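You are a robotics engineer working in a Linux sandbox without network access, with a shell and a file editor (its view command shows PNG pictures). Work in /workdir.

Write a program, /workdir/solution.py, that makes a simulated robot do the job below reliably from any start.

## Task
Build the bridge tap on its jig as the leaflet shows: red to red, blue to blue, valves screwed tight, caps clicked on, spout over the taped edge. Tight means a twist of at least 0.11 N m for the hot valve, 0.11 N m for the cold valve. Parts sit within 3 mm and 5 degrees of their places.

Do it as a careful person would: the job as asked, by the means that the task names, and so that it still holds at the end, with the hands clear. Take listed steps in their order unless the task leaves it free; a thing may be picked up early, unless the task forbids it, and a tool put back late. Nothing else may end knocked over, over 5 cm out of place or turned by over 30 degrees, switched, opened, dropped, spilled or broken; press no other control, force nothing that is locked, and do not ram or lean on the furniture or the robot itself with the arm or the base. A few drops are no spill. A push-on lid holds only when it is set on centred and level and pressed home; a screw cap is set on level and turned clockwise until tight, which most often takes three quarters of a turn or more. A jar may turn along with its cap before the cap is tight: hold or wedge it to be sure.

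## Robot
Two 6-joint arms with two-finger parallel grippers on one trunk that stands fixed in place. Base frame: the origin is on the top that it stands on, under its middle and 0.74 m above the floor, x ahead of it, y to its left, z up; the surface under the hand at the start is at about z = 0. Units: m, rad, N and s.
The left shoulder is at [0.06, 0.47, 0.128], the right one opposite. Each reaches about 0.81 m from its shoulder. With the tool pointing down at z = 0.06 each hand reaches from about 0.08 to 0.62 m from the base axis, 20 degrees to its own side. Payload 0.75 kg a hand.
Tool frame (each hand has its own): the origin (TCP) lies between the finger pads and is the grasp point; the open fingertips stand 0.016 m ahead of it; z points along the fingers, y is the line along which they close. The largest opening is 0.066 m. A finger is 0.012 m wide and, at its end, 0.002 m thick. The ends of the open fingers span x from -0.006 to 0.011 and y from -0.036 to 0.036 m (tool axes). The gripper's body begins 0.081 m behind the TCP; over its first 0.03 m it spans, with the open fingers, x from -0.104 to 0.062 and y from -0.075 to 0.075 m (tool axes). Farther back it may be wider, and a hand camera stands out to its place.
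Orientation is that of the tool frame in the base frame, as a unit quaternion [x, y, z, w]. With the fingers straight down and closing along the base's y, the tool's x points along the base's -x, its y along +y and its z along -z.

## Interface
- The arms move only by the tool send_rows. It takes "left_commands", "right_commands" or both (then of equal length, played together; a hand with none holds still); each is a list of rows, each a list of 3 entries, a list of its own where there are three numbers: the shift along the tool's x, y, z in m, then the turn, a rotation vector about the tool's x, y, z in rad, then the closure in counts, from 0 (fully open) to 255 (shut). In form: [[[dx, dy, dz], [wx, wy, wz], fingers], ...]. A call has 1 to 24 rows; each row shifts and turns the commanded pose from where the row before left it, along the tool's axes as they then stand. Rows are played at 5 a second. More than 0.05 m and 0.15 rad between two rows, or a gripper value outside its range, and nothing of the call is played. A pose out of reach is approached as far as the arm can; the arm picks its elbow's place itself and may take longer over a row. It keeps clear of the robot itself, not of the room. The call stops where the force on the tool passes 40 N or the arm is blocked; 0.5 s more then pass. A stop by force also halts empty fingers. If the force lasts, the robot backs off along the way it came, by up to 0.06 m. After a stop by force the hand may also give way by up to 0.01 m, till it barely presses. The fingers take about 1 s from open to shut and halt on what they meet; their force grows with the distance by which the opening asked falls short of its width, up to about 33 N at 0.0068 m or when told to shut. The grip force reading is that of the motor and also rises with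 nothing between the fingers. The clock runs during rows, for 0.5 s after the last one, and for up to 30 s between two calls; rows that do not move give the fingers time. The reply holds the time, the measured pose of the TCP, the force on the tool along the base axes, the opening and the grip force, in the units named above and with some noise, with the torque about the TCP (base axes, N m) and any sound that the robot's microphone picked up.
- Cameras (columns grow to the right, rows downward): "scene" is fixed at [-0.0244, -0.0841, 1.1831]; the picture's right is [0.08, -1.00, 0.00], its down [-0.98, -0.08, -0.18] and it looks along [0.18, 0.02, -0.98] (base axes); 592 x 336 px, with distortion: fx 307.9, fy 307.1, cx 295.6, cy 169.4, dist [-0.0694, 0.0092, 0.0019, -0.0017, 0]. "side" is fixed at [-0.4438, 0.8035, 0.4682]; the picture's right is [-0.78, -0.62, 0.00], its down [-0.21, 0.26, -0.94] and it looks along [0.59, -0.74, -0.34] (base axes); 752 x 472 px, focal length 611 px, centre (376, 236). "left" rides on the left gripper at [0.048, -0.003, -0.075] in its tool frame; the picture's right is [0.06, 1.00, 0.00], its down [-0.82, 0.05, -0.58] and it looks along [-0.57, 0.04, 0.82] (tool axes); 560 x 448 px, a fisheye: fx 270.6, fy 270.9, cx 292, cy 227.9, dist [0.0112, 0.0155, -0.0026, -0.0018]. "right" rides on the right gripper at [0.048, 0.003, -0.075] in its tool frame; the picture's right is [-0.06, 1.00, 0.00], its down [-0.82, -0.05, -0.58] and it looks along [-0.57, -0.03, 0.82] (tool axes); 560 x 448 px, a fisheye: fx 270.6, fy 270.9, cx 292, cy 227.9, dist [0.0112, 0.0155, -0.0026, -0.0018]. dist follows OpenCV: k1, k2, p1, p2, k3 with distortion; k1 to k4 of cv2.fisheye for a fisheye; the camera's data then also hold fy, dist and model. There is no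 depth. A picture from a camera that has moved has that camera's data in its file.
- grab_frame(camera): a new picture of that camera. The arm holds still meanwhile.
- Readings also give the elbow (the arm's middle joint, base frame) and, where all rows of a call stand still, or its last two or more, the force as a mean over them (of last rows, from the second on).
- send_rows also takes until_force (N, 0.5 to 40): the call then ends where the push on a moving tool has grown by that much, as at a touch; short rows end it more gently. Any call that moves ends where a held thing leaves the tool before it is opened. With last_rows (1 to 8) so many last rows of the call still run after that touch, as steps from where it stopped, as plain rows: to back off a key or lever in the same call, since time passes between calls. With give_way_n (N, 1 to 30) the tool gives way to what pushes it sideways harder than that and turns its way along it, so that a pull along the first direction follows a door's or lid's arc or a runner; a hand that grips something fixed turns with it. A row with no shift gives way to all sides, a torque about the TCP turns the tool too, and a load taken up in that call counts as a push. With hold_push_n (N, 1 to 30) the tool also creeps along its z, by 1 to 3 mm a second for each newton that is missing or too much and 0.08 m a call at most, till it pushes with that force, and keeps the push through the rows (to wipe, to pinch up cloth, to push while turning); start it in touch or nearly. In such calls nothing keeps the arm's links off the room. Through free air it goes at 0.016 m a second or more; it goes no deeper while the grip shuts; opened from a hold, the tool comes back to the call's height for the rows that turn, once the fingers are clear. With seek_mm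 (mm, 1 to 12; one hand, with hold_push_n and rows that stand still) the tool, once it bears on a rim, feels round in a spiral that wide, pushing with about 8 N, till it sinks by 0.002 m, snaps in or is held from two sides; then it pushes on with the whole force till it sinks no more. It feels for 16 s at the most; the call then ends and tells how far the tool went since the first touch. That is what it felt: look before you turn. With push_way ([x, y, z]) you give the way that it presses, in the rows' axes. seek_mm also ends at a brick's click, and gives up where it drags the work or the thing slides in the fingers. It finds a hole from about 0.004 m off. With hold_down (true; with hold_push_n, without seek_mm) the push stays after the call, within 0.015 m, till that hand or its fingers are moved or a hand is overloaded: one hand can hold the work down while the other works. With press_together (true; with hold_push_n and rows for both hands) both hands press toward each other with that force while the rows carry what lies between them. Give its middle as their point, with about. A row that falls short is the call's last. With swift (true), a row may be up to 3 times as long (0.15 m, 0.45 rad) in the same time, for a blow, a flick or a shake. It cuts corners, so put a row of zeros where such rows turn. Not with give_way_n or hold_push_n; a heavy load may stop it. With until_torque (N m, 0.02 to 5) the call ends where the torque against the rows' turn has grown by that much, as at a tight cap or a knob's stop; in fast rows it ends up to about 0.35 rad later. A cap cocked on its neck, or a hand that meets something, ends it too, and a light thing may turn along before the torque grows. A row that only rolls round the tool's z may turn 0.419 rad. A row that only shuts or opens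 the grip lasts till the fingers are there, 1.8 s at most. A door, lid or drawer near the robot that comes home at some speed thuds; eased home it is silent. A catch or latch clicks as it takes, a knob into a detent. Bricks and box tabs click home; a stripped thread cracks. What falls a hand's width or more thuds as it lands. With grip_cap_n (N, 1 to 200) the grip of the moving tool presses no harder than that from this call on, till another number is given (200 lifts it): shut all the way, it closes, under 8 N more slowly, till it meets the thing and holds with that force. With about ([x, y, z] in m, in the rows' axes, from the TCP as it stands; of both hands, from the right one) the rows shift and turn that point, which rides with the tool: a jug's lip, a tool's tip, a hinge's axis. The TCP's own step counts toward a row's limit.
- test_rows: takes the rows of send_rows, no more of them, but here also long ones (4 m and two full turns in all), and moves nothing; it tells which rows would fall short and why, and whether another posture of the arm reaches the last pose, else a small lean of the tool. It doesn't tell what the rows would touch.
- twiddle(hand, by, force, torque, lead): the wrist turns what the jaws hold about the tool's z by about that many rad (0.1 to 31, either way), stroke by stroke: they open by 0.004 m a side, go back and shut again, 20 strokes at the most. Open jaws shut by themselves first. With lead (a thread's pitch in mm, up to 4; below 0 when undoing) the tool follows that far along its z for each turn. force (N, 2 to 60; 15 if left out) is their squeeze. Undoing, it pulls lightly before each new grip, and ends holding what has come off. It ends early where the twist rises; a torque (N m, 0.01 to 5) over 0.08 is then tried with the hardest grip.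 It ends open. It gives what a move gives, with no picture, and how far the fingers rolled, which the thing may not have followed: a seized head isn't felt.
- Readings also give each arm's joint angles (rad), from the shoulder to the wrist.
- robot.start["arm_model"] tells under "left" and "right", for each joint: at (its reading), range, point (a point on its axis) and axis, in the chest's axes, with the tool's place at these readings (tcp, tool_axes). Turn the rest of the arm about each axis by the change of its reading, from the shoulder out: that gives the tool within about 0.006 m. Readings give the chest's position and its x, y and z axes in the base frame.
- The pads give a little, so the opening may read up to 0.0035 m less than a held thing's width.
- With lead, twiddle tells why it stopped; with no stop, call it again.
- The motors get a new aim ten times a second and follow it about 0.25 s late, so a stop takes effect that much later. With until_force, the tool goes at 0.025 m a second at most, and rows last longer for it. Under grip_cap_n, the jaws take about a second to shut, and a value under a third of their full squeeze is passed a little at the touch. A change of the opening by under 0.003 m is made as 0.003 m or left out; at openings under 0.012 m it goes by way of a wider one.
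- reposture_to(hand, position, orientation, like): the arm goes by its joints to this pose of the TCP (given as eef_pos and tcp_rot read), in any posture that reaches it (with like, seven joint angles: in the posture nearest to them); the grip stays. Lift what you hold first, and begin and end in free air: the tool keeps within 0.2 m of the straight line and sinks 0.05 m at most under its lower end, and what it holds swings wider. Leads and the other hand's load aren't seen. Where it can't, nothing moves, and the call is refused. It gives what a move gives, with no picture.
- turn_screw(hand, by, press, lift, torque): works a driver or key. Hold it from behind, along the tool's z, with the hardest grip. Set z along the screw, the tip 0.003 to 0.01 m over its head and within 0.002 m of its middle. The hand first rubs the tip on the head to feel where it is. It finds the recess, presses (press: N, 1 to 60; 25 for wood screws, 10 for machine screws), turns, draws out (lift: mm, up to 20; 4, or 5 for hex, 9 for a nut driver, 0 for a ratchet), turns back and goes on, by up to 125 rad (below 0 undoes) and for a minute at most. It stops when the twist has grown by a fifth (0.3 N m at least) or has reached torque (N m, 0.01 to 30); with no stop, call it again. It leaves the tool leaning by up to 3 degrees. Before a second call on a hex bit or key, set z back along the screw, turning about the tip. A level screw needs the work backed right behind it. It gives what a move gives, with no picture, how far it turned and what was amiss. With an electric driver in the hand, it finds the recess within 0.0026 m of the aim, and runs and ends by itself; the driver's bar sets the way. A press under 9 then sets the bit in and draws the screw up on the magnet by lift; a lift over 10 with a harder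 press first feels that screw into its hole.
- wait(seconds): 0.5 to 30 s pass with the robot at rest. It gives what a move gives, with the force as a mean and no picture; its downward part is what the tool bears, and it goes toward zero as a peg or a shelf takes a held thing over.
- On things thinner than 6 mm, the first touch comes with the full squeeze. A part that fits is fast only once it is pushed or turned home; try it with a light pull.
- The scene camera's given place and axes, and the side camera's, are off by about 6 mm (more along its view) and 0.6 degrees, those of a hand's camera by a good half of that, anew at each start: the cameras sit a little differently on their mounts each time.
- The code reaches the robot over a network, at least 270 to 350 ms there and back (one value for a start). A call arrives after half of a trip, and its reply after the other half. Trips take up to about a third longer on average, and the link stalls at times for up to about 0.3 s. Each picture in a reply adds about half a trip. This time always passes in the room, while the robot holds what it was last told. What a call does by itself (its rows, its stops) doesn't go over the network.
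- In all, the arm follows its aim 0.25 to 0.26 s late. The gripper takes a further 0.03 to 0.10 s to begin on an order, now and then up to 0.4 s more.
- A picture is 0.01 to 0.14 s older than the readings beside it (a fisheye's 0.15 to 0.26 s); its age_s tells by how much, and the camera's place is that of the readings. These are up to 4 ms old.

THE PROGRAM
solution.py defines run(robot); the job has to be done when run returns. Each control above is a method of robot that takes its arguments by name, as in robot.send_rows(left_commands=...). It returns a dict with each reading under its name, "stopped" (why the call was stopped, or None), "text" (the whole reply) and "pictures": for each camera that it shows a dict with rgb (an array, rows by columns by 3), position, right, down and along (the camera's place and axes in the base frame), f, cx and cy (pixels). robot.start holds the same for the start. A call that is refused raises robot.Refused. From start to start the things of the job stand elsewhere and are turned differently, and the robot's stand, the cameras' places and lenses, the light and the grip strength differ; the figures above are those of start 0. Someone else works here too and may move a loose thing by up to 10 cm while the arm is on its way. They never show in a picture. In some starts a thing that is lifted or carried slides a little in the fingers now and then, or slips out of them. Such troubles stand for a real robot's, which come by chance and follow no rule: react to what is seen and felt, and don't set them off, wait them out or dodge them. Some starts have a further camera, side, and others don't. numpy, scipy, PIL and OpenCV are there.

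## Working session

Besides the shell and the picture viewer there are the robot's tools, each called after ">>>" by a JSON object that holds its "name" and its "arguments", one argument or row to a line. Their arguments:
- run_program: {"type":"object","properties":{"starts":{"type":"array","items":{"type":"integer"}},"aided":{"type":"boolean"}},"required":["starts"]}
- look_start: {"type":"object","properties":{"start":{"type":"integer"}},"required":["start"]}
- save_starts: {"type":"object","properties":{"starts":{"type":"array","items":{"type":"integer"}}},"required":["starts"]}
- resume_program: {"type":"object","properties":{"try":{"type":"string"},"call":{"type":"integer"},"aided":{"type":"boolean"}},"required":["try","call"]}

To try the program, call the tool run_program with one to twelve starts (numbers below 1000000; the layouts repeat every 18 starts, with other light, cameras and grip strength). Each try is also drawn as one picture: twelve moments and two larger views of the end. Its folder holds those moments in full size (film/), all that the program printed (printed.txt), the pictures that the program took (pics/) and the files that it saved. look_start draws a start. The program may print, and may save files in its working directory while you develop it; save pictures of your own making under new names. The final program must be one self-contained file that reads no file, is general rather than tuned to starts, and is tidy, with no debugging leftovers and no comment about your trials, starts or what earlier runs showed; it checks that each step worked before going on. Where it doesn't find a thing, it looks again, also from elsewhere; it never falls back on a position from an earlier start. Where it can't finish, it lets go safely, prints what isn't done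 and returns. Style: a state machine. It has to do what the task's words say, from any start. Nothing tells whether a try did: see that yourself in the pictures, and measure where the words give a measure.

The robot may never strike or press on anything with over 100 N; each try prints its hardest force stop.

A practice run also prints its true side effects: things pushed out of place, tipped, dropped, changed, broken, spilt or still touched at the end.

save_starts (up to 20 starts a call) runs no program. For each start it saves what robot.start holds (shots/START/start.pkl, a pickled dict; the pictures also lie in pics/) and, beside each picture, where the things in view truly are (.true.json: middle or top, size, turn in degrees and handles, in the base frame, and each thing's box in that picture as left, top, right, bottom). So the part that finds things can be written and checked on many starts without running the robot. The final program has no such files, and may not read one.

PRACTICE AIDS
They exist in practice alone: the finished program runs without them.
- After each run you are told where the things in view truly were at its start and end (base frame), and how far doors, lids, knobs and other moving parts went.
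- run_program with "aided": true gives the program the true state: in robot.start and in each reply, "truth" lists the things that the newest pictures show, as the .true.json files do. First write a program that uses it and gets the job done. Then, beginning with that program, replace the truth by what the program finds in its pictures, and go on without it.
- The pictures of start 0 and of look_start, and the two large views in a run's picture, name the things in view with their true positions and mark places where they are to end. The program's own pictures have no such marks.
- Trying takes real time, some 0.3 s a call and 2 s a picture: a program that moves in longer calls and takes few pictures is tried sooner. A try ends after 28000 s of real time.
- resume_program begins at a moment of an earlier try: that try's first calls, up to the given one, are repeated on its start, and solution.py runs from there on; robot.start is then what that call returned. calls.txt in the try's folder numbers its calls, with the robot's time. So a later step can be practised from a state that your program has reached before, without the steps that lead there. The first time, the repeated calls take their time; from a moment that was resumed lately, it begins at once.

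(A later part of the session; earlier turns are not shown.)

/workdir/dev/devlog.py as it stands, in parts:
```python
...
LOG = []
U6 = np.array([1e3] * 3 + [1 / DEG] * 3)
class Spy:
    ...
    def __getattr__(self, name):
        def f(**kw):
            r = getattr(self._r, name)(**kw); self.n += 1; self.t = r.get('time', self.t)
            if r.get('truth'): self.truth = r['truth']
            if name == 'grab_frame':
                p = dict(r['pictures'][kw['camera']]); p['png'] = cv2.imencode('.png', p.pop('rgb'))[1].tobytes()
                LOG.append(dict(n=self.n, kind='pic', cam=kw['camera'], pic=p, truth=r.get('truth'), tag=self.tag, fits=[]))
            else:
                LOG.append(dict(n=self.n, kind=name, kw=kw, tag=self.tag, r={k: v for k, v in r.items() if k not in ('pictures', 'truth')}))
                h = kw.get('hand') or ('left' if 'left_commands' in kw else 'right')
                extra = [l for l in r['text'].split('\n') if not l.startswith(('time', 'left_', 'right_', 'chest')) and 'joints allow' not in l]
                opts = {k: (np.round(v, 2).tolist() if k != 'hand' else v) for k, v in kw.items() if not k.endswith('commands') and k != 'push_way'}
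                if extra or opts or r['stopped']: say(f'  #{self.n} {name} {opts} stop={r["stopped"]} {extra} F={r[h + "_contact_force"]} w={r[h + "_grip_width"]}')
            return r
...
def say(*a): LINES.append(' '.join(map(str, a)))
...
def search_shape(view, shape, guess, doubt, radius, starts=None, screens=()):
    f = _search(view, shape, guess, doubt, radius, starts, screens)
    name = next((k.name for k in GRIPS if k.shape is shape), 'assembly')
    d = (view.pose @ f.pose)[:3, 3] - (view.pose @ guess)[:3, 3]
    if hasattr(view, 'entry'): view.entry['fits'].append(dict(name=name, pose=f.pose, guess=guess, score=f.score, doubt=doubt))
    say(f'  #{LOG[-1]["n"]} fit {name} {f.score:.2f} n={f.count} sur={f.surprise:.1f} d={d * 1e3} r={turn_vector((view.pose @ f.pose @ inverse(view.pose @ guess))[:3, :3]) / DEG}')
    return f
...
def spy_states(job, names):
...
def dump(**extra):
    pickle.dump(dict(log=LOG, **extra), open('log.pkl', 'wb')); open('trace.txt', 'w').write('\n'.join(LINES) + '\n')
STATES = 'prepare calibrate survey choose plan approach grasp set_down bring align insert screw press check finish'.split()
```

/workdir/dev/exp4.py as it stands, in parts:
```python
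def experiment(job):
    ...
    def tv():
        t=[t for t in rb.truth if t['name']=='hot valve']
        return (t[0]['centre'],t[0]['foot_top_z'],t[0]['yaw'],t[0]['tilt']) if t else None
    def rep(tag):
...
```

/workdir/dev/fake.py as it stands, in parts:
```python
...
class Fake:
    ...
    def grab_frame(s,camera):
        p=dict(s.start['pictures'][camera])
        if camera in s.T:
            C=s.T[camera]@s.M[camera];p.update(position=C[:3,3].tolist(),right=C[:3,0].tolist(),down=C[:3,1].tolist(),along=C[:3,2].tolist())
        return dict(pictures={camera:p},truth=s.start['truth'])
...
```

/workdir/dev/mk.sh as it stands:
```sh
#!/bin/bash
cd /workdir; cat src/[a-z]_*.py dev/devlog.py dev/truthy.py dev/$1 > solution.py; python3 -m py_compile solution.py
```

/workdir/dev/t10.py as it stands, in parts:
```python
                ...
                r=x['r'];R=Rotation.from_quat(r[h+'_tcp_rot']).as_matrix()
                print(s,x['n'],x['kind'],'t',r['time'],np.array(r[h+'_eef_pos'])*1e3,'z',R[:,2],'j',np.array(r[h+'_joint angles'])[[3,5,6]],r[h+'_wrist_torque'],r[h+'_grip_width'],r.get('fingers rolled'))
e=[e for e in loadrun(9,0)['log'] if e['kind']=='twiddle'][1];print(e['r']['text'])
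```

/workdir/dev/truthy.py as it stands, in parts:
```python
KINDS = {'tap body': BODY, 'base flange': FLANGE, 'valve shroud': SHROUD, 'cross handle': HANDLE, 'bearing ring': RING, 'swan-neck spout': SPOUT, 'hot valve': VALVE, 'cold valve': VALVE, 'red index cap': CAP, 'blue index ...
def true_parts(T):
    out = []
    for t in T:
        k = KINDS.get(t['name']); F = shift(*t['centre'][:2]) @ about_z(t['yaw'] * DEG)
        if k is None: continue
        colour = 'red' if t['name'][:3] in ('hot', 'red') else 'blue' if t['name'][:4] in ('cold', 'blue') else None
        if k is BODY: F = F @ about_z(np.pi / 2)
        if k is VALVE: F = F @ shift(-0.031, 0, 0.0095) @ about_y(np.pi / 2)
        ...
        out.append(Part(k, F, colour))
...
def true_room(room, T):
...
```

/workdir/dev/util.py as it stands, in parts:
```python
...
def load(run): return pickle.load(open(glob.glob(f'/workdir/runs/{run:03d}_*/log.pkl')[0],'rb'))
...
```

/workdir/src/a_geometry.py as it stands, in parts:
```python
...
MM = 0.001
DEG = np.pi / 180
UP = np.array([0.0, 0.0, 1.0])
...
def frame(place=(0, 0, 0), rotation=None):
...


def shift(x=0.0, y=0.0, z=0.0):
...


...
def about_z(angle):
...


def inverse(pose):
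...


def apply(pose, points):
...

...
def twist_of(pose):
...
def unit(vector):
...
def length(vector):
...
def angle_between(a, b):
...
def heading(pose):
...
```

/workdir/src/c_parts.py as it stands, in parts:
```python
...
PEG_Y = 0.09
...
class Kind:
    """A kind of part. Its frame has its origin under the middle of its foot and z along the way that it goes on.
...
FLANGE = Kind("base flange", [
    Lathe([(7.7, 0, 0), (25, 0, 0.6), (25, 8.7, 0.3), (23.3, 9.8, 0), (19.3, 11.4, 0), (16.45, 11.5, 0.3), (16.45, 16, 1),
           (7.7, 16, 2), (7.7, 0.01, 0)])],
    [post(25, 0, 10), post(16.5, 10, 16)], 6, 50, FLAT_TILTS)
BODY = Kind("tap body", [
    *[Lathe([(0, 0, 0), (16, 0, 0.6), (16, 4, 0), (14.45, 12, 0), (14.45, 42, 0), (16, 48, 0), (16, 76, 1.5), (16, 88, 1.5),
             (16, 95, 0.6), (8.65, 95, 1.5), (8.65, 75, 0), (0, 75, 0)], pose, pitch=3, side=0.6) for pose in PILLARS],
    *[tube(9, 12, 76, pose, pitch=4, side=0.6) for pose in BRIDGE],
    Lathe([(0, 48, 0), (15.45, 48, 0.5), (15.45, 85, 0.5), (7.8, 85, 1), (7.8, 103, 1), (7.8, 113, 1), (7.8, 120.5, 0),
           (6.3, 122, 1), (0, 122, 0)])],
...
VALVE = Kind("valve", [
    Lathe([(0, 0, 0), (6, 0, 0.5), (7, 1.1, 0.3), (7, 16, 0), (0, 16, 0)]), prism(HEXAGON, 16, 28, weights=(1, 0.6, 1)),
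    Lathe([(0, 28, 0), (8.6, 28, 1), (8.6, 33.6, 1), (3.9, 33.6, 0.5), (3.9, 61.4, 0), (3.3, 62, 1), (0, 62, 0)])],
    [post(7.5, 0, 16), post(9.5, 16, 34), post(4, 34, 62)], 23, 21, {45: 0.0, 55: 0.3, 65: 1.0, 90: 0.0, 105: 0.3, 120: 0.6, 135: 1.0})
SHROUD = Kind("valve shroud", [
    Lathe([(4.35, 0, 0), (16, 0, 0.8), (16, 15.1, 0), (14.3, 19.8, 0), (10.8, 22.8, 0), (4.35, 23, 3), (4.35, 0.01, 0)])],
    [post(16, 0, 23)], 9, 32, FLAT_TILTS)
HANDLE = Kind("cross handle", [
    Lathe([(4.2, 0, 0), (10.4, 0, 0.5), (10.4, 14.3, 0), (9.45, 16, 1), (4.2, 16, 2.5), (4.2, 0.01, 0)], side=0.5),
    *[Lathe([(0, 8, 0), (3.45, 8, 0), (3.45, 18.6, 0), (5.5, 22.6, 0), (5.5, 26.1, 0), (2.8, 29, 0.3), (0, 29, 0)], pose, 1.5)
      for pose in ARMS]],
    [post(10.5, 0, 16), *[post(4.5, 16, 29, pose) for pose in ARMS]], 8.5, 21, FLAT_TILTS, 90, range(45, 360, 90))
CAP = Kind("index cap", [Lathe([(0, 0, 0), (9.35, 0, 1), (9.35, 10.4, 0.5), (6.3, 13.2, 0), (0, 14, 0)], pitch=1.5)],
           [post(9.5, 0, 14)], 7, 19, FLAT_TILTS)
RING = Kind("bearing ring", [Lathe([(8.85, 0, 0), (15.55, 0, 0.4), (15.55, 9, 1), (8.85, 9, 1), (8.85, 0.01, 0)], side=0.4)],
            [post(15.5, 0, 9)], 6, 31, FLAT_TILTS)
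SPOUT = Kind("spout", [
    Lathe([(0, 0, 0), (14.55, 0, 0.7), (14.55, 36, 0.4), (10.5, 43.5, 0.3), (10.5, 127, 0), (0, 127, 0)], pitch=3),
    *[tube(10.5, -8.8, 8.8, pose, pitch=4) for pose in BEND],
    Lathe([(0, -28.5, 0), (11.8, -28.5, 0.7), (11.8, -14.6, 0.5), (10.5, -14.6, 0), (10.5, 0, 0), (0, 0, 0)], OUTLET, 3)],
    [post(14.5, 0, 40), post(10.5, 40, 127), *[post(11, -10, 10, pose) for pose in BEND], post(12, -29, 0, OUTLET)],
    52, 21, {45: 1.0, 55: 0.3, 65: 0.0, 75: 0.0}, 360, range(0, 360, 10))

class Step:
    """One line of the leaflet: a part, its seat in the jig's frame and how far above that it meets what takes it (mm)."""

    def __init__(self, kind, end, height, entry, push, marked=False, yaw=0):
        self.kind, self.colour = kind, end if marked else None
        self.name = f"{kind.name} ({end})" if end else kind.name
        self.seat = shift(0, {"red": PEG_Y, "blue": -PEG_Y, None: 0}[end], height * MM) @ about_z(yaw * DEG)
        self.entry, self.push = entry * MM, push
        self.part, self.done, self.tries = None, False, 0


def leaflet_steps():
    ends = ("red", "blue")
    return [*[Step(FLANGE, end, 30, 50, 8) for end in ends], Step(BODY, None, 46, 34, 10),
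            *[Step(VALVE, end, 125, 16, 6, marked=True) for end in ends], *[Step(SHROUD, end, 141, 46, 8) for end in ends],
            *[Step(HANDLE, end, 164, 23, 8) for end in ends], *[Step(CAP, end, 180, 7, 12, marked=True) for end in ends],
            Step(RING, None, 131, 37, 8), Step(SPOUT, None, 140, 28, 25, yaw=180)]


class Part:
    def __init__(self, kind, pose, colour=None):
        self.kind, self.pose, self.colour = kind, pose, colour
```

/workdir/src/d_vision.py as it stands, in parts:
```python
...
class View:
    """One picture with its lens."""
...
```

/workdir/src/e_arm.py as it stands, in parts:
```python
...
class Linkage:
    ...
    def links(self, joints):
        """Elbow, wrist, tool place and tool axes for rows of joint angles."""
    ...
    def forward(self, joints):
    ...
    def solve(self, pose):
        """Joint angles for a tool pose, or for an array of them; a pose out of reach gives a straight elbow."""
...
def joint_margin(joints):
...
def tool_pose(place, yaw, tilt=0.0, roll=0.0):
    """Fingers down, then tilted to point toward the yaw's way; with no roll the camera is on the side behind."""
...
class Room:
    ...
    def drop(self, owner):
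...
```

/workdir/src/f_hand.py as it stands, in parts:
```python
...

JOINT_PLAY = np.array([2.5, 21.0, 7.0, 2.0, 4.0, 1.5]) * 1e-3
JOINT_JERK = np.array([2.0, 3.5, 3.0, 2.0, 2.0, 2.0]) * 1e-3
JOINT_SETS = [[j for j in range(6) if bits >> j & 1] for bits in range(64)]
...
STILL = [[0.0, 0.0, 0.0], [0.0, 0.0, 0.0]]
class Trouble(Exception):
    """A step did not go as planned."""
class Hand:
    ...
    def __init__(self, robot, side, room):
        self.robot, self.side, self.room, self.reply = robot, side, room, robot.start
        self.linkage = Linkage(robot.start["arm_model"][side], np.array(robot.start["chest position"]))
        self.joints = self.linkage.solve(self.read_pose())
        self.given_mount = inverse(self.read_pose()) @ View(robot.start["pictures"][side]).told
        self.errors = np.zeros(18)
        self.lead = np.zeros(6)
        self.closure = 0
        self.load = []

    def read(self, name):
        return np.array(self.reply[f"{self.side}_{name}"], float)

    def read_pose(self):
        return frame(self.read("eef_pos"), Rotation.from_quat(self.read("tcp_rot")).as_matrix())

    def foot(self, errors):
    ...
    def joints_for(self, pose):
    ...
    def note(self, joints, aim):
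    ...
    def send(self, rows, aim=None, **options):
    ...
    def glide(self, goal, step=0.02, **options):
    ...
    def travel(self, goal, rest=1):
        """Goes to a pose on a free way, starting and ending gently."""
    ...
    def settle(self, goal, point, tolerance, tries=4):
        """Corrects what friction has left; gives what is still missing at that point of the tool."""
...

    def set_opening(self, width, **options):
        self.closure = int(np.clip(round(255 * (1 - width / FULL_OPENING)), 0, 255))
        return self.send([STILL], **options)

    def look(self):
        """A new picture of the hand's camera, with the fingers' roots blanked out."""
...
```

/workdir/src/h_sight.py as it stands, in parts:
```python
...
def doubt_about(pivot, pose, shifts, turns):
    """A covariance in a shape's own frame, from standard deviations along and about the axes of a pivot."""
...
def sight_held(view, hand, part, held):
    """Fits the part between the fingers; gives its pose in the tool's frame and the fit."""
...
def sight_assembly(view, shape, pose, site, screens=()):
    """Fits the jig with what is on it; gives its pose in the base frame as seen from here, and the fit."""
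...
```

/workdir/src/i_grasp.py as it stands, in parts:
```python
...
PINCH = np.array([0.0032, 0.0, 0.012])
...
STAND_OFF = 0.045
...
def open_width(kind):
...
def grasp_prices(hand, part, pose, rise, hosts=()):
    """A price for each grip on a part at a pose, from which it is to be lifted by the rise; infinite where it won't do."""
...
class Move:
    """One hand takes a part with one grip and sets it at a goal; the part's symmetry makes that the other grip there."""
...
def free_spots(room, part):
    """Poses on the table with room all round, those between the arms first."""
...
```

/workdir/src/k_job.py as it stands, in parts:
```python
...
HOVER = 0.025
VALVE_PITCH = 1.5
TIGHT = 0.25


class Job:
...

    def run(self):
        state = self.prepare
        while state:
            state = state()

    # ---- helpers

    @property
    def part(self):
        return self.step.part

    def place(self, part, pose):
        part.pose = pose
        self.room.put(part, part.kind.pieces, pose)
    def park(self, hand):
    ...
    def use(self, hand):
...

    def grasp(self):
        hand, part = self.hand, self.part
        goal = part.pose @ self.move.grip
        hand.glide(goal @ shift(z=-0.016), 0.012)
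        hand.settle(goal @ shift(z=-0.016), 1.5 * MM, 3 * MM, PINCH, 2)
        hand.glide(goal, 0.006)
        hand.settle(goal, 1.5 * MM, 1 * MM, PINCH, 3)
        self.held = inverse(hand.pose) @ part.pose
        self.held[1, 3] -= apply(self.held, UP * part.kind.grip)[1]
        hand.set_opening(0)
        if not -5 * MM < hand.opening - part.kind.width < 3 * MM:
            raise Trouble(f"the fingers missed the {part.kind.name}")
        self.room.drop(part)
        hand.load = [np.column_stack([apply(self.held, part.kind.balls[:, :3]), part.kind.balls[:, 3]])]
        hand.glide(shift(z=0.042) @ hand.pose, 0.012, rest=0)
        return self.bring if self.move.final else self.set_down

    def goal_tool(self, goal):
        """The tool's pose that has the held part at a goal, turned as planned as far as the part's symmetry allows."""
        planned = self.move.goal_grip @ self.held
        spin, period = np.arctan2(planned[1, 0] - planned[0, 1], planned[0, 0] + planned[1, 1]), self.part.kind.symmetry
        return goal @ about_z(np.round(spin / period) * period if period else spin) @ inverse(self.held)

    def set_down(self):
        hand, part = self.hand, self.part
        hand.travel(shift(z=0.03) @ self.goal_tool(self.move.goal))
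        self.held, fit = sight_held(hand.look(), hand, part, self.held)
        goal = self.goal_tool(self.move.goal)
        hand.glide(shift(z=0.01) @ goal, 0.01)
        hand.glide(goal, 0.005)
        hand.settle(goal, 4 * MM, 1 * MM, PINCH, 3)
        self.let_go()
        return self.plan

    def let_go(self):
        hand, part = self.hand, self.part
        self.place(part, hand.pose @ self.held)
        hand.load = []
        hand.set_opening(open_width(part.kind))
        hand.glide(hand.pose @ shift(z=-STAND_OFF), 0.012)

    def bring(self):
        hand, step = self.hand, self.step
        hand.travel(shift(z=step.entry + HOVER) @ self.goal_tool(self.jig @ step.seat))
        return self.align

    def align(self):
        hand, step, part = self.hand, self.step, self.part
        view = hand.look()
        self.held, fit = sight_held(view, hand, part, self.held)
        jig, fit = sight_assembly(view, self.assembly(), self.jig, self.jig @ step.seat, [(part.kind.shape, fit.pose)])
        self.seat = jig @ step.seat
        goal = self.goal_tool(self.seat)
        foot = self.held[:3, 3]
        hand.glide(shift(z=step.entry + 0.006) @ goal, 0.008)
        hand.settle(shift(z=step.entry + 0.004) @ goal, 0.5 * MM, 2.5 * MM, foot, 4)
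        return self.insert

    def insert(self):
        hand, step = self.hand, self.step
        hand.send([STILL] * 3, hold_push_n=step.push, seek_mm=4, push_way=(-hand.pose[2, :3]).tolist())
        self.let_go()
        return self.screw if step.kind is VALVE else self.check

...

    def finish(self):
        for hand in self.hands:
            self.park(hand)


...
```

```bash
cd /workdir && python3 - <<'E'
p='src/f_hand.py';s=open(p).read()
s=s.replace("JOINT_PLAY = np.array([2.5, 21.0, 7.0, 2.0, 4.0, 1.5]) * 1e-3","JOINT_PLAY = np.array([2.0, 21.0, 6.5, 1.8, 3.3, 1.3]) * 1e-3")
s=s.replace("JOINT_JERK = np.array([2.0, 3.5, 3.0, 2.0, 2.0, 2.0]) * 1e-3","JOINT_JERK = np.array([2.0, 3.5, 3.5, 2.0, 2.2, 2.5]) * 1e-3")
s=s.replace('''        self.joints = self.linkage.solve(self.read_pose())
        self.given_mount = inverse(self.read_pose()) @ View(robot.start["pictures"][side]).told
''','''        self.joints = self.read_joints()
        self.given_mount = inverse(self.linkage.forward(self.joints)) @ View(robot.start["pictures"][side]).told
''')
s=s.replace('''        self.load = []

    def read(self''','''        self.load = []
        self.sounds = []

    def read(self''')
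s=s.replace('''    def read_pose(self):
        return frame(self.read("eef_pos"), Rotation.from_quat(self.read("tcp_rot")).as_matrix())
''','''    def read_joints(self):
        """The joint angles as read, refined by the finer reading of the tool's place."""
        joints = np.delete(self.read("joint angles"), 2)
        places = self.linkage.links(joints + np.vstack([np.zeros(6), 1e-6 * np.eye(6)]))[2]
        return joints + np.linalg.pinv((places[1:] - places[0]).T / 1e-6, rcond=0.1) @ (self.read("eef_pos") - places[0])
''')
s=s.replace('''        joints = self.linkage.solve(self.read_pose())
        self.note(joints, joints if''','''        self.sounds.append(str(self.reply.get("heard", "")))
        joints = self.read_joints()
        self.note(joints, joints if''')
s=s.replace('''    def set_opening(self''','''    def roll(self, angle, step, **options):
        """Turns the tool about its own axis, by a step a row."""
        count = int(np.ceil(abs(angle) / step - 1e-6))
        for chunk in np.array_split(np.arange(count), (count + 23) // 24) if count > 0 else ():
            stop = self.send([[[0.0, 0.0, 0.0], [0.0, 0.0, angle / count]]] * len(chunk), **options)
            if stop:
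                return stop
        return None

    def press(self, force, **options):
        """Pushes straight down with a force."""
        return self.send([STILL] * 7, hold_push_n=force, push_way=(-self.pose[2, :3]).tolist(), **options)

    def set_opening(self''')
open(p,'w').write(s)

p='src/c_parts.py';s=open(p).read()
a=s.index('class Step:');b=s.index('class Part:')
s=s[:a]+'''class Step:
    """One line of the leaflet: a part and its seat in the jig's frame.

    The part meets what takes it at the entry height above its seat, and slides down to the rest height (mm)."""

    def __init__(self, kind, end, height, entry, rest=0, marked=False, yaw=0):
        self.kind, self.colour = kind, end if marked else None
        self.name = f"{kind.name} ({end})" if end else kind.name
        self.seat = shift(0, {"red": PEG_Y, "blue": -PEG_Y, None: 0}[end], height * MM) @ about_z(yaw * DEG)
        self.entry, self.rest = entry * MM, rest * MM
        self.part, self.done, self.troubles = None, False, 0


def leaflet_steps():
    ends = ("red", "blue")
    return [*[Step(FLANGE, end, 30, 50) for end in ends], Step(BODY, None, 46, 34),
            *[Step(VALVE, end, 125, 16, 6, marked=True) for end in ends], *[Step(SHROUD, end, 141, 46) for end in ends],
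            *[Step(HANDLE, end, 164, 23) for end in ends], *[Step(CAP, end, 180, 7, 2, marked=True) for end in ends],
            Step(RING, None, 131, 37), Step(SPOUT, None, 140, 28, yaw=180)]


'''+s[b:]
open(p,'w').write(s)

p='src/h_sight.py';s=open(p).read()
s+='''

def sight_seated(view, kind, seat, rises, screens):
    """Fits a part that is on its seat, or stuck above it by one of the rises; gives its pose in the base frame and the fit."""
    back = inverse(view.pose)
    yaws = {VALVE: (-20, 0, 20), HANDLE: range(-40, 45, 10), SPOUT: range(-12, 13, 4)}.get(kind, (0,))
    doubt = doubt_about(seat, seat, (0.7, 0.7, 4), (2, 2, 0.5 if kind is BODY else 10))
    fits = [search_shape(view, kind.shape, back @ shift(z=rise) @ seat, doubt, 4,
                         [back @ shift(z=rise) @ seat @ about_z(yaw * DEG) for yaw in yaws], screens) for rise in rises]
    fit = max(fits, key=lambda fit: fit.score - 0.004 * fit.surprise ** 2 + 0.08 * (fit is fits[0]))
    return view.pose @ fit.pose, fit
'''
open(p,'w').write(s)

p='src/k_job.py';s=open(p).read()
s=s.replace('''VALVE_PITCH = 1.5
TIGHT = 0.25
''','''THREAD = 6 * np.pi
STROKE = 5 * np.pi / 3
TIGHT = 0.26
WRENCH_OPENING = 0.036
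ROUGH, LEVEL, FINE = (1.0, 3.0, 2.0, 3.0), (1.0, 0.8, 2.0, 3.0), (0.4, 2.0, 1.0, 1.5)
PROBES = [(0, 0), (0, 0), (1, 0), (-1, 0), (0, 1), (0, -1)]
''')
s=s.replace('''        while state:
            state = state()
''','''        while state:
            try:
                state = state()
            except Trouble as trouble:
                state = self.recover if self.count(trouble) else None

    def count(self, trouble):
        print(f"{self.step.name}: {trouble}")
        self.step.troubles += 1
        return self.step.troubles < 5
''')
a=s.index('    def grasp(self)');b=s.index('    def goal_tool')
s=s[:a]+'''    def grasp(self):
        hand, part = self.hand, self.part
        goal = part.pose @ self.move.grip
        hand.glide(goal @ shift(z=-0.018), 0.012)
        hand.settle(goal @ shift(z=-0.018), PINCH, ROUGH, 2)
        hand.glide(shift(z=0.001) @ goal, 0.007)
        hand.settle(goal, PINCH, LEVEL, 3)
        self.held = inverse(hand.pose) @ part.pose
        self.held[1, 3] -= apply(self.held, UP * part.kind.grip)[1]
        hand.set_opening(0)
        self.check_grip()
        self.room.drop(part)
        self.hold(self.held)
        hand.glide(shift(z=0.042) @ hand.pose, 0.012, rest=0)
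        self.check_grip()
        return self.bring if self.move.final else self.set_down

    def gripping(self):
        return self.hand.closure == 255 and -5 * MM < self.hand.opening - self.part.kind.width < 3.5 * MM

    def check_grip(self):
        if not self.gripping():
            raise Trouble("the part is not between the fingers")

    def hold(self, held):
        balls = self.part.kind.balls
        self.held, self.hand.load = held, [np.column_stack([apply(held, balls[:, :3]), balls[:, 3]])]

    def look_at_held(self):
        view = self.hand.look()
        held, fit = sight_held(view, self.hand, self.part, self.held)
        if fit.score < 0.4:
            raise Trouble("the part has shifted in the fingers")
        self.hold(held)
        return view

'''+s[b:]
a=s.index('    def set_down(self)');b=s.index('    def finish')
s=s[:a]+'''    def set_down(self):
        hand = self.hand
        hand.travel(shift(z=0.03) @ self.goal_tool(self.move.goal))
        self.look_at_held()
        goal = self.goal_tool(self.move.goal)
        hand.glide(shift(z=0.008) @ goal, 0.01)
        hand.settle(goal, PINCH, (4.0, 0.8, 2.0, 5.0), 3)
        self.let_go()
        self.place(self.part, self.move.goal @ about_z(self.spin_of(inverse(self.move.goal) @ self.part.pose)))
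        return self.plan

    @staticmethod
    def spin_of(pose):
        return float(np.arctan2(pose[1, 0] - pose[0, 1], pose[0, 0] + pose[1, 1]))

    def let_go(self):
        hand, part = self.hand, self.part
        self.place(part, hand.pose @ self.held)
        hand.load = []
        hand.set_opening(open_width(part.kind))
        hand.glide(hand.pose @ shift(z=-STAND_OFF), 0.012)

    def bring(self):
        hand, step = self.hand, self.step
        hand.travel(shift(z=step.entry + HOVER) @ self.goal_tool(self.jig @ step.seat))
        self.probes = list(PROBES)
        return self.align

    def align(self):
        hand, step, part = self.hand, self.step, self.part
        self.check_grip()
        view = self.look_at_held()
        screens = [(part.kind.shape, inverse(hand.mount) @ self.held)]
        jig, fit = sight_assembly(view, self.assembly(), self.jig, self.jig @ step.seat, screens)
        self.seat = jig @ step.seat
        x, y = self.probes.pop(0)
        ahead = unit((hand.pose[:3, 0] + hand.pose[:3, 2]) * [1, 1, 0])
        self.aim = frame(MM * (x * ahead + y * np.cross(UP, ahead))) @ self.goal_tool(self.seat)
        hand.glide(shift(z=step.entry + 0.007) @ self.aim, 0.008)
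        hand.settle(shift(z=step.entry + 0.004) @ self.aim, self.held[:3, 3], FINE, 6)
        return self.enter

    def height(self):
        """How far the held part's foot is above its seat."""
        return (self.hand.pose @ self.held)[2, 3] - self.seat[2, 3]

    def enter(self):
        hand, step = self.hand, self.step
        for depth in (0.007, 0.006):
            hand.settle(shift(z=step.entry - depth) @ self.aim, self.held[:3, 3], FINE, 1)
            if self.height() < step.entry - 0.0035:
                return self.insert
        if step.kind is not CAP:
            hand.press(8, seek_mm=3)
            if self.height() < step.entry - 0.0035:
                return self.insert
        return self.withdraw

    def withdraw(self):
        self.check_grip()
        self.hand.glide(shift(z=self.step.entry + HOVER - self.height()) @ self.hand.pose, 0.008)
        if not self.probes:
            raise Trouble("the part does not go on")
        return self.align

    def insert(self):
        hand, step = self.hand, self.step
        while self.height() > step.rest + 0.006:
            before = self.height()
            hand.glide(shift(z=max(before - 0.016, step.rest + 0.001)) @ self.aim, 0.006)
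            if self.height() > before - 0.003:
                break
        hand.sounds = hand.sounds[-4:]
        for force in (10, 18, 27) if step.kind is CAP else (5, 12):
            if step.kind is CAP and self.clicked():
                break
            hand.press(force)
            if step.kind is not CAP and self.height() < step.rest + 0.002:
                break
        self.look_at_held()
        if self.height() > step.rest + 0.0035 and not self.clicked():
            return self.withdraw
        self.let_go()
        return self.screw if step.kind is VALVE else self.check

    def clicked(self):
        return any("snap" in sound or "click" in sound for sound in self.hand.sounds)

    def screw(self):
        seat = self.jig @ self.step.seat
        place = apply(seat, (0, 0, 0.035))
        goals = {hand: tool_pose(place, np.arctan2(*(place - hand.linkage.shoulder)[1::-1])) for hand in self.hands}
        hand = self.use(max(self.hands, key=lambda hand: joint_margin(hand.joints_for(shift(z=0.06) @ goals[hand]))))
        hand.set_opening(WRENCH_OPENING)
        hand.travel(shift(z=0.06) @ goals[hand])
        view = hand.look()
        jig, fit = sight_assembly(view, self.assembly(), self.jig, seat, [(VALVE.shape, inverse(view.pose) @ self.part.pose)])
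        goal = frame(apply(jig @ inverse(self.jig), place) - place) @ goals[hand]
        hand.glide(shift(z=0.006) @ goal, 0.012)

        def rolled():
            return self.spin_of(inverse(goal) @ hand.pose)

        turned, start = 0.0, -STROKE / 2
        for _ in range(9):
            hand.roll(start - rolled(), 0.41)
            hand.settle(goal @ about_z(rolled()), (0, 0, 0.012), (0.7, 0.8, 1.0, 20), 3)
            hand.set_opening(0)
            if not 0.016 < hand.opening < 0.024:
                raise Trouble("the fingers do not find the valve's flats")
            on_flats, before = hand.opening < 0.0195, rolled()
            quick = float(np.clip(THREAD - 2.5 - turned, 0, STROKE / 2 - before))
            stop = hand.roll(quick, 0.41, until_torque=0.08) or hand.roll(STROKE / 2 - before - quick, 0.08, until_torque=0.08)
            turned += rolled() - before
            tight = bool(stop) and on_flats and self.tighten()
            flats = rolled()
            hand.set_opening(WRENCH_OPENING)
            if tight:
                break
            start = -STROKE / 2 + (flats + (not on_flats) * np.pi / 6 + STROKE / 2 + 0.15) % (np.pi / 3) - 0.15
        else:
            raise Trouble("the valve does not come tight")
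        self.place(self.part, seat @ about_z(heading(hand.pose) + np.pi / 2 - heading(seat)))
        hand.glide(shift(z=0.06) @ hand.pose, 0.012)
        return self.check

    def tighten(self):
        """Turns on by small steps; tells whether the twist has risen to well over what counts as tight."""
        hand, twists = self.hand, [0.0]
        for count in range(12):
            hand.roll(0.035, 0.035)
            twists.append(hand.read("wrist_torque")[2])
            if min(twists[-2:]) > TIGHT - 0.04 and max(twists) > TIGHT or twists[-1] > TIGHT + 0.08:
                return True
            if count > 3 and max(twists[-2:]) < 0.1:
                break
        return False

    def check(self):
        hand, step = self.hand, self.step
        view = hand.look()
        seat = self.jig @ step.seat
        seat = seat if step.kind.symmetry else seat @ about_z(heading(self.part.pose) - heading(seat))
        assembly = self.assembly()
        jig, fit = sight_assembly(view, assembly, self.jig, seat, [(step.kind.shape, inverse(view.pose) @ seat)])
        pose, fit = sight_seated(view, step.kind, jig @ inverse(self.jig) @ seat, np.arange(0, step.entry + 0.004, 0.007),
                                 [(assembly, fit.pose)])
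        self.offset = twist_of(inverse(jig @ inverse(self.jig) @ seat) @ pose)
        self.place(self.part, seat @ about_z(self.offset[5] * bool(step.kind.symmetry)))
        self.step.done = True
        return self.choose

    def recover(self):
        hand = self.hand
        if self.gripping():
            hand.glide(shift(z=0.02) @ hand.pose, 0.012)
            prices = [(Move(hand, self.part.kind, *[grasp_prices(hand, self.part, spot, 0.04)] * 2, spot))
                      for spot in free_spots(self.room, self.part)[:1]]
            raise Trouble("still held")
        hand.load = []
        hand.set_opening(open_width(self.part.kind))
        hand.glide(hand.pose @ shift(z=-STAND_OFF), 0.012)
        return self.search

'''+s[b:]
open(p,'w').write(s)
E
cat > dev/aided.py <<'E'
class DevJob(Job):
    def find_furniture(self, view):
        true_room(self.room, self.robot.start['truth'] + self.robot.truth); self.parts = true_parts(self.robot.truth)
        for p in self.parts: self.place(p, p.pose)
    def survey(self):
        for h in self.hands: self.park(h)
        say('jig', self.jig[:3, 3] * 1e3, *[h.errors * 1e3 for h in self.hands])
        for h in self.hands:
            self.use(h); side = np.sign(h.linkage.shoulder[1])
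            for x, y, z, yaw, tilt, roll in SURVEY_VIEWS:
                try: h.travel(tool_pose((x, side * y, z), side * yaw * DEG, tilt * DEG, side * roll * DEG)); h.look()
                except Trouble as t: say('  no view', x, y, t)
        return self.choose
    def search(self):
        self.hand.look()
        for h in self.hands: self.park(h)
        self.robot.grab_frame(camera='scene')
        T = [t for t in self.robot.truth if KINDS.get(t['name']) is self.part.kind]
        say('  SEARCH', [(t['name'], t['centre'], t['foot_top_z'], t['yaw'], t['tilt']) for t in T])
        others = [p for p in self.parts if p is not self.part and p.kind is self.part.kind and p.colour == self.part.colour]
        c = [p for p in true_parts(T) if p.colour == self.part.colour and all(length(p.pose[:2, 3] - o.pose[:2, 3]) > 0.02 for o in others)]
        if not c: raise Trouble('lost')
        self.place(self.part, c[0].pose); return self.plan
    def enter(self):
        r = super().enter(); say('  entered', r.__name__, 'depth %.1f' % ((self.step.entry - self.height()) * 1e3)); return r
    def let_go(self):
        if self.move.final: say('  foot-seat', twist_of(inverse(self.seat) @ self.hand.pose @ self.held)[:3] * 1e3, 'lean %.1f' % (angle_between((self.hand.pose @ self.held)[:3, 2], UP) / DEG))
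        super().let_go()
    def tighten(self):
        n = len(LOG); r = super().tighten(); say('  TIGHTEN', r, [e['r'][self.hand.side + '_wrist_torque'][2] for e in LOG[n:]], self.hand.opening); return r
    def count(self, trouble):
        say('  TROUBLE', trouble); return super().count(trouble)
    def check(self):
        r = super().check(); s = self.part.pose
        c = min(self.robot.truth, key=lambda t: (KINDS.get(t['name']) is not self.part.kind, length(np.array(t['centre'][:2]) - s[:2, 3])))
        say('  TRUTH', c['name'], np.array(c['centre']) * 1e3, c['foot_top_z'], 'yaw', c['yaw'], 'tilt', c['tilt'], 'seen', self.offset * U6)
        return r
SURVEY_VIEWS = [(0.15, 0.12, 0.26, -75, 25, 0), (0.3, 0.3, 0.28, -30, 25, 0), (0.42, 0.42, 0.28, 0, 30, 0), (0.42, 0.2, 0.28, -35, 30, 0)]
def run(robot):
    job = resume(robot) if SNAP else DevJob(Spy(robot)); spy_states(job, [s for s in STATES if hasattr(job, s)])
    try: job.run(getattr(job, SNAP[0])) if SNAP else job.run()
    except Exception as e: say(traceback.format_exc()[-700:]); print('ENDED', job.robot.tag, repr(e))
    dump(jig=job.jig)
E
python3 - <<'E'
p='/workdir/dev/devlog.py';s=open(p).read()
s=s.replace("'prepare calibrate survey choose plan approach grasp set_down bring align insert screw press check finish'","'prepare calibrate survey choose plan approach grasp set_down bring align enter withdraw insert screw click check recover search inspect finish'")
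s=s.replace("                r = f()\n","                SNAPS[job.robot.n] = (name, snapshot(job)); r = f()\n")
s=s.replace("pickle.dump(dict(log=LOG, **extra)","pickle.dump(dict(log=LOG, snaps=SNAPS, **extra)")
s=s.replace("if extra or opts or r['stopped']: say(f'  #{self.n} {name} {opts} stop={r[\"stopped\"]} {extra} F={r[h + \"_contact_force\"]} w={r[h + \"_grip_width\"]}')",
"if extra or r['stopped'] or 'hold_push_n' in kw: say(f'  #{self.n} {opts} {extra} F={r[h + \"_contact_force\"]} w={r[h + \"_grip_width\"]} z={r[h + \"_eef_pos\"][2]}'.replace('; the commanded pose is now the measured one', ''))")
s=s.replace("LOG.append(dict(n=self.n, kind=name, kw=kw, tag=self.tag,","LOG.append(dict(n=self.n, kind=name, kw=kw, tag=self.tag, truth=[{k: t.get(k) for k in ('name', 'centre', 'yaw', 'tilt', 'foot_top_z')} for t in r.get('truth') or []],")
s+='''import io, base64
SNAPS = {}; SNAP = None
class _P(pickle.Pickler):
    def persistent_id(self, o):
        if isinstance(o, Kind): return ('kind', o.name)
        if isinstance(o, Spy): return ('robot', '')
        if isinstance(o, type) and globals().get(o.__name__) is o and o.__module__ == Kind.__module__: return ('class', o.__name__)
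def snapshot(job):
    d = {k: v for k, v in job.__dict__.items() if not callable(v)}; b = io.BytesIO(); _P(b).dump(d); return b.getvalue()
def unsnap(data, spy):
    class U(pickle.Unpickler):
        def persistent_load(self, p): return next(k for k in globals().values() if isinstance(k, Kind) and k.name == p[1]) if p[0] == 'kind' else spy if p[0] == 'robot' else globals()[p[1]]
    return U(io.BytesIO(data)).load()
def resume(robot):
    spy = Spy(robot); spy.n = SNAP[2]; job = DevJob.__new__(DevJob); job.__dict__.update(unsnap(base64.b64decode(SNAP[1]), spy)); return job
'''
open(p,'w').write(s)
p='/workdir/src/k_job.py';s=open(p).read()
s=s.replace('''    def run(self):
        state = self.prepare
''','''    def run(self, state=None):
        state = state or self.prepare
''')
s=s.replace('''        spin, period = np.arctan2(planned[1, 0] - planned[0, 1], planned[0, 0] + planned[1, 1]), self.part.kind.symmetry''','''        spin, period = self.spin_of(planned), self.part.kind.symmetry''')
open(p,'w').write(s)
p='/workdir/src/f_hand.py';s=open(p).read()
s=s.replace('''        self.robot, self.side, self.room, self.reply = robot, side, room, robot.start
''','''        self.robot, self.side, self.room = robot, side, room
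        self.reply = {name: value for name, value in robot.start.items() if name != "pictures"}
''')
open(p,'w').write(s)
E
cat dev/fake.py
```

```text
"""a kinematic stand-in for catching plain errors before a real run"""
import pickle,json,glob,sys,numpy as np,runpy
from scipy.spatial.transform import Rotation as Ro
class Fake:
    class Refused(Exception): pass
    def __init__(s,n):
        s.start=pickle.load(open(f'/workdir/shots/{n}/start.pkl','rb'));T={}
        for f in glob.glob(f'/workdir/shots/{n}/pics/*.true.json'):
            j=json.load(open(f))
            for t in (j if isinstance(j,list) else j['things']): T[(t['name'],tuple(t['centre']))]=t
        s.start['truth']=list(T.values());s.r=dict(s.start,stopped=None);s.T={};s.M={}
        for h in('left','right'):
            A=np.eye(4);A[:3,:3]=Ro.from_quat(s.r[h+'_tcp_rot']).as_matrix();A[:3,3]=s.r[h+'_eef_pos'];s.T[h]=A
            p=s.start['pictures'][h];C=np.eye(4);C[:3,:3]=np.array([p['right'],p['down'],p['along']]).T;C[:3,3]=p['position'];s.M[h]=np.linalg.inv(A)@C
    def send_rows(s,**k):
        for h in('left','right'):
            for a,b,c in k.get(h+'_commands',[]):
                assert np.linalg.norm(a)<=0.05 and np.linalg.norm(b)<=0.15
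                D=np.eye(4);D[:3,:3]=Ro.from_rotvec(b).as_matrix();D[:3,3]=a;s.T[h]=s.T[h]@D;s.r['time']+=0.2;s.r[h+'_grip_width']=0.066*(1-c/255)
            s.r[h+'_eef_pos']=s.T[h][:3,3].tolist();s.r[h+'_tcp_rot']=Ro.from_matrix(s.T[h][:3,:3]).as_quat().tolist()
        return dict(s.r)
    def wait(s,**k): return dict(s.r)
    twiddle=wait
    def grab_frame(s,camera):
        p=dict(s.start['pictures'][camera])
        if camera in s.T:
            C=s.T[camera]@s.M[camera];p.update(position=C[:3,3].tolist(),right=C[:3,0].tolist(),down=C[:3,1].tolist(),along=C[:3,2].tolist())
        return dict(pictures={camera:p},truth=s.start['truth'])
if __name__=='__main__':
    import os;os.chdir('/tmp');runpy.run_path('/workdir/solution.py')['run'](Fake(int(sys.argv[1])))
```

```bash
cd /workdir && python3 - <<'E'
p='/workdir/src/k_job.py';s=open(p).read()
a=s.index("            prices = [(Move(hand");b=s.index("        hand.load = []\n        hand.set_opening(open_width(self.part.kind))")
s=s[:a]+"            return self.bring if self.move.final else self.set_down\n"+s[b:]
open(p,'w').write(s)
E
cat > dev/fake.py <<'E'
"""a kinematic stand-in for catching plain errors before a real run"""
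import pickle,json,glob,sys,numpy as np,time
from scipy.spatial.transform import Rotation as Ro
G={'__name__':'sol'};exec(compile(open('/workdir/solution.py').read(),'solution.py','exec'),G)
class Fake:
    class Refused(Exception): pass
    def __init__(s,n):
        s.start=pickle.load(open(f'/workdir/shots/{n}/start.pkl','rb'));T={}
        for f in glob.glob(f'/workdir/shots/{n}/pics/*.true.json'):
            j=json.load(open(f))
            for t in (j if isinstance(j,list) else j['things']): T[(t['name'],tuple(t['centre']))]=t
        s.start['truth']=list(T.values());s.r=dict(s.start,stopped=None,pictures={});s.T={};s.M={};s.L={};s.turned=0
        for h in('left','right'):
            s.L[h]=G['Linkage'](s.start['arm_model'][h],np.array(s.start['chest position']))
            s.T[h]=A=s.L[h].forward(np.delete(s.r[h+'_joint angles'],2))
            p=s.start['pictures'][h];C=np.eye(4);C[:3,:3]=np.array([p['right'],p['down'],p['along']]).T;C[:3,3]=p['position'];s.M[h]=np.linalg.inv(A)@C
        s.q={h:s.L[h].solve(s.T[h]) for h in s.T}
    def send_rows(s,**k):
        job=JOB[0];stop=None;s.r.pop('heard',None)
        for h in('left','right'):
            assert len(k.get(h+'_commands',[]))<=24
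            for a,b,c in k.get(h+'_commands',[]):
                assert np.linalg.norm(a)<=0.05 and (np.linalg.norm(b)<=0.15 or (abs(b[2])<=0.419 and not any(a) and not any(b[:2])))
                D=np.eye(4);D[:3,:3]=Ro.from_rotvec(b).as_matrix();D[:3,3]=a;s.T[h]=s.T[h]@D;s.r['time']+=0.2
                q=s.L[h].solve(s.T[h]);P=next(x for x in job.hands if x.side==h).play;s.q[h]=np.clip(s.q[h],q-P,q+P)
                screwing=job.robot.tag.startswith('screw');s.turned*=screwing
                s.r[h+'_grip_width']=0.066*(1-c/255) if c<255 or job.robot.tag.startswith('click') else 0.0182 if screwing else job.part.kind.width
                if screwing and c==255: s.turned+=b[2]
                s.r[h+'_wrist_torque']=[0,0,0.3*(s.turned>19)]
                if s.turned>19 and 'until_torque' in k: stop='torque';break
            if 'hold_push_n' in k and job.part.kind.name=='index cap': s.r['heard']='snap'
            A=s.L[h].forward(s.q[h]);s.r[h+'_eef_pos']=A[:3,3].tolist();s.r[h+'_joint angles']=np.insert(s.q[h],2,0).tolist()
        return dict(s.r,stopped=stop)
    def wait(s,**k): return dict(s.r)
    def grab_frame(s,camera):
        p=dict(s.start['pictures'][camera])
        if camera in s.T:
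            C=s.L[camera].forward(s.q[camera])@s.M[camera];p.update(position=C[:3,3].tolist(),right=C[:3,0].tolist(),down=C[:3,1].tolist(),along=C[:3,2].tolist())
        return dict(pictures={camera:p},truth=s.start['truth'])
JOB=[];_i=G['Job'].__init__
def init(self,robot): JOB.append(self);_i(self,robot)
G['Job'].__init__=init
G['_search']=lambda view,shape,guess,*a,**k:G['Fit'](guess,0.8,100)
G['Calibration'].add_fingers=G['Calibration'].add_jig=lambda *a:G['Fit'](np.eye(4),0.8)
if __name__=='__main__':
    import os;os.chdir('/tmp');t=time.time();G['run'](Fake(int(sys.argv[1])));print('cpu %.0f'%(time.time()-t))
E
dev/mk.sh aided.py; for s in 0 3; do python3 dev/fake.py $s; grep -E "no view|TROUBLE|Error" /tmp/trace.txt | head; tail -3 /tmp/trace.txt; done
```

```text
valve (red): the part does not go on
valve (red): the part does not go on
valve (red): the part does not go on
valve (red): the part does not go on
valve (red): the part does not go on
cpu 9
  TROUBLE the part does not go on
  TROUBLE the part does not go on
  TROUBLE the part does not go on
  TROUBLE the part does not go on
  TROUBLE the part does not go on
  #384 fit valve 0.80 n=100 sur=0.0 d=[0. 0. 0.] r=[0. 0. 0.]
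[384 t=374] withdraw:valve (red)
  TROUBLE the part does not go on
valve (blue): the part does not go on
valve (blue): the part does not go on
valve (blue): the part does not go on
valve (blue): the part does not go on
valve (blue): the part does not go on
cpu 12
  TROUBLE the part does not go on
  TROUBLE the part does not go on
  TROUBLE the part does not go on
  TROUBLE the part does not go on
  TROUBLE the part does not go on
  #445 fit valve 0.80 n=100 sur=0.0 d=[0. 0. 0.] r=[0. 0. 0.]
[445 t=469] withdraw:valve (blue)
  TROUBLE the part does not go on
```

```bash
cd /workdir && grep -n -A16 "align:valve (blue)" /tmp/trace.txt | head -24
```

```text
144:[199 t=273] align:valve (blue)
145-  #200 fit valve 0.80 n=100 sur=0.0 d=[0. 0. 0.] r=[0. 0. 0.]
146-  #200 fit assembly 0.80 n=100 sur=0.0 d=[0. 0. 0.] r=[0. 0. 0.]
147-  settle 0x [ 0.  -0.   1.8] [ 0.  -0.   1.8] [0.1 0.1 0. ]
148-[201 t=274] enter:valve (blue)
149-  settle 1x [ 0.  -0.  12.8] [-0.1 -0.   0.5] [ 1.   0.3 -1. ]
150-  entered insert depth 6.5
151-[202 t=275] insert:valve (blue)
152-  #203 {'hold_push_n': 5} [] F=[0.2, -0.9, 0.5] w=0.021 z=0.16881065883886923
153-  #204 {'hold_push_n': 12} [] F=[0.2, -0.9, 0.5] w=0.021 z=0.16881065883886923
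154-  #205 fit valve 0.80 n=100 sur=0.0 d=[0. 0. 0.] r=[0. 0. 0.]
155:[206 t=279] align:valve (blue)
156-  #207 fit valve 0.80 n=100 sur=0.0 d=[0. 0. 0.] r=[0. 0. 0.]
157-  #207 fit assembly 0.80 n=100 sur=0.0 d=[0. 0. 0.] r=[0. 0. 0.]
158-  settle 1x [0. 0. 3.] [ 0.1 -0.   0.2] [ 0.2  0.2 -0. ]
159-[209 t=280] enter:valve (blue)
160-  settle 1x [ 0.1 -0.  11.2] [-0.1  0.   0.5] [ 1.1  0.3 -0.9]
161-  entered insert depth 6.5
162-[210 t=281] insert:valve (blue)
163-  #211 {'hold_push_n': 5} [] F=[0.2, -0.9, 0.5] w=0.021 z=0.16879642803379044
164-  #212 {'hold_push_n': 12} [] F=[0.2, -0.9, 0.5] w=0.021 z=0.16879642803379044
165-  #213 fit valve 0.80 n=100 sur=0.0 d=[0. 0. 0.] r=[0. 0. 0.]
166:[214 t=285] align:valve (blue)
167-  #215 fit valve 0.80 n=100 sur=0.0 d=[0. 0. 0.] r=[0. 0. 0.]
```

```bash
cd /workdir && python3 - <<'E'
p='dev/fake.py';s=open(p).read()
s=s.replace("            A=s.L[h].forward(s.q[h]);","""            if 'hold_push_n' in k and h+'_commands' in k and job.robot.tag.startswith('insert'): s.T[h]=G['shift'](z=job.step.rest-job.height())@s.L[h].forward(s.q[h]);s.q[h]=s.L[h].solve(s.T[h])
            A=s.L[h].forward(s.q[h]);""")
open(p,'w').write(s)
E
for s in 0 3 12; do python3 dev/fake.py $s; grep -E "no view|TROUBLE|Error" /tmp/trace.txt | head; tail -2 /tmp/trace.txt; done
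```

```text
cpu 21
  #409 fit spout 0.80 n=100 sur=0.0 d=[0. 0. 0.] r=[0. 0. 0.]
  TRUTH swan-neck spout [ 230. -311.  116.] [0.017, 0.216] yaw -97.0 tilt 3 seen [0. 0. 0. 0. 0. 0.]
valve (blue): the right arm finds no free way
valve (blue): the right arm finds no free way
valve (blue): the right arm finds no free way
valve (blue): the right arm finds no free way
valve (blue): the right arm finds no free way
cpu 24
  TROUBLE the right arm finds no free way
  TROUBLE the right arm finds no free way
  TROUBLE the right arm finds no free way
  TROUBLE the right arm finds no free way
  TROUBLE the right arm finds no free way
[373 t=513] screw:valve (blue)
  TROUBLE the right arm finds no free way
cpu 16
  #390 fit spout 0.80 n=100 sur=0.0 d=[0. 0. 0.] r=[0. 0. 0.]
  TRUTH swan-neck spout [ 476. -374.  116.] [0.017, 0.216] yaw -61.0 tilt 3 seen [ 0.  0.  0. -0.  0. -0.]
```

```bash
cd /workdir && grep -n -B3 -A8 "screw:valve (blue)" /tmp/trace.txt | head -5; python3 dev/fake.py 3 >/dev/null; grep -n -A12 "screw:valve (blue)" /tmp/trace.txt | head -40; grep ^jig /tmp/trace.txt | cut -c1-40
```

```text
140-  #190 {'hold_push_n': 5} [] F=[-0.9, -0.3, 0.3] w=0.021 z=0.16345925005734246
141-  #191 fit valve 0.80 n=100 sur=0.0 d=[0. 0. 0.] r=[0. 0. 0.]
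142-  foot-seat [-0.1 -0.2  6.6] lean 0.5
143:[193 t=253] screw:valve (blue)
144-  #197 fit assembly 0.80 n=100 sur=0.0 d=[0. 0. 0.] r=[0. 0. 0.]
154:[205 t=276] screw:valve (blue)
155-  TROUBLE the right arm finds no free way
156-[209 t=282] search:valve (blue)
157-  SEARCH [('hot valve', [0.119, 0.016, 0.011], [-0.002, 0.025], 110.0, 82), ('cold valve', [0.565, -0.22, 0.01], [0.0, 0.019], 95.0, 90)]
158-[212 t=283] plan:valve (blue)
159-  right tilt 105 price 5.1 final False
160-[212 t=283] approach:valve (blue)
161-  #215 fit valve 0.80 n=100 sur=0.0 d=[0. 0. 0.] r=[0. 0. 0.]
162-[215 t=288] grasp:valve (blue)
163-  settle 0x [-0.   0.2  0. ] [-0.   0.2  0. ] [0. 0. 0.]
164-  settle 0x [ 0. -0.  1.] [ 0. -0.  1.] [ 0.  0. -0.]
165-  width 21.0 F [0.6 0.1 0.9]
166-[219 t=291] set_down:valve (blue)
--
188:[247 t=335] screw:valve (blue)
189-  TROUBLE the right arm finds no free way
190-[251 t=341] search:valve (blue)
191-  SEARCH [('hot valve', [0.119, 0.016, 0.011], [-0.002, 0.025], 110.0, 82), ('cold valve', [0.565, -0.22, 0.01], [0.0, 0.019], 95.0, 90)]
192-[254 t=342] plan:valve (blue)
193-  right tilt 105 price 5.1 final False
194-[254 t=342] approach:valve (blue)
195-  #257 fit valve 0.80 n=100 sur=0.0 d=[0. 0. 0.] r=[0. 0. 0.]
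196-[257 t=347] grasp:valve (blue)
197-  settle 0x [-0.   0.2  0. ] [-0.   0.2  0. ] [0. 0. 0.]
198-  settle 0x [ 0. -0.  1.] [ 0. -0.  1.] [ 0.  0. -0.]
199-  width 21.0 F [0.6 0.1 0.9]
200-[261 t=350] set_down:valve (blue)
--
222:[289 t=394] screw:valve (blue)
223-  TROUBLE the right arm finds no free way
224-[293 t=401] search:valve (blue)
225-  SEARCH [('hot valve', [0.119, 0.016, 0.011], [-0.002, 0.025], 110.0, 82), ('cold valve', [0.565, -0.22, 0.01], [0.0, 0.019], 95.0, 90)]
226-[296 t=402] plan:valve (blue)
227-  right tilt 105 price 5.1 final False
228-[296 t=402] approach:valve (blue)
229-  #299 fit valve 0.80 n=100 sur=0.0 d=[0. 0. 0.] r=[0. 0. 0.]
230-[299 t=407] grasp:valve (blue)
231-  settle 0x [-0.   0.2  0. ] [-0.   0.2  0. ] [0. 0. 0.]
232-  settle 0x [ 0. -0.  1.] [ 0. -0.  1.] [ 0.  0. -0.]
233-  width 21.0 F [0.6 0.1 0.9]
jig [302.5  87.1   0. ] [0. 0. 0. 0. 0. 
```

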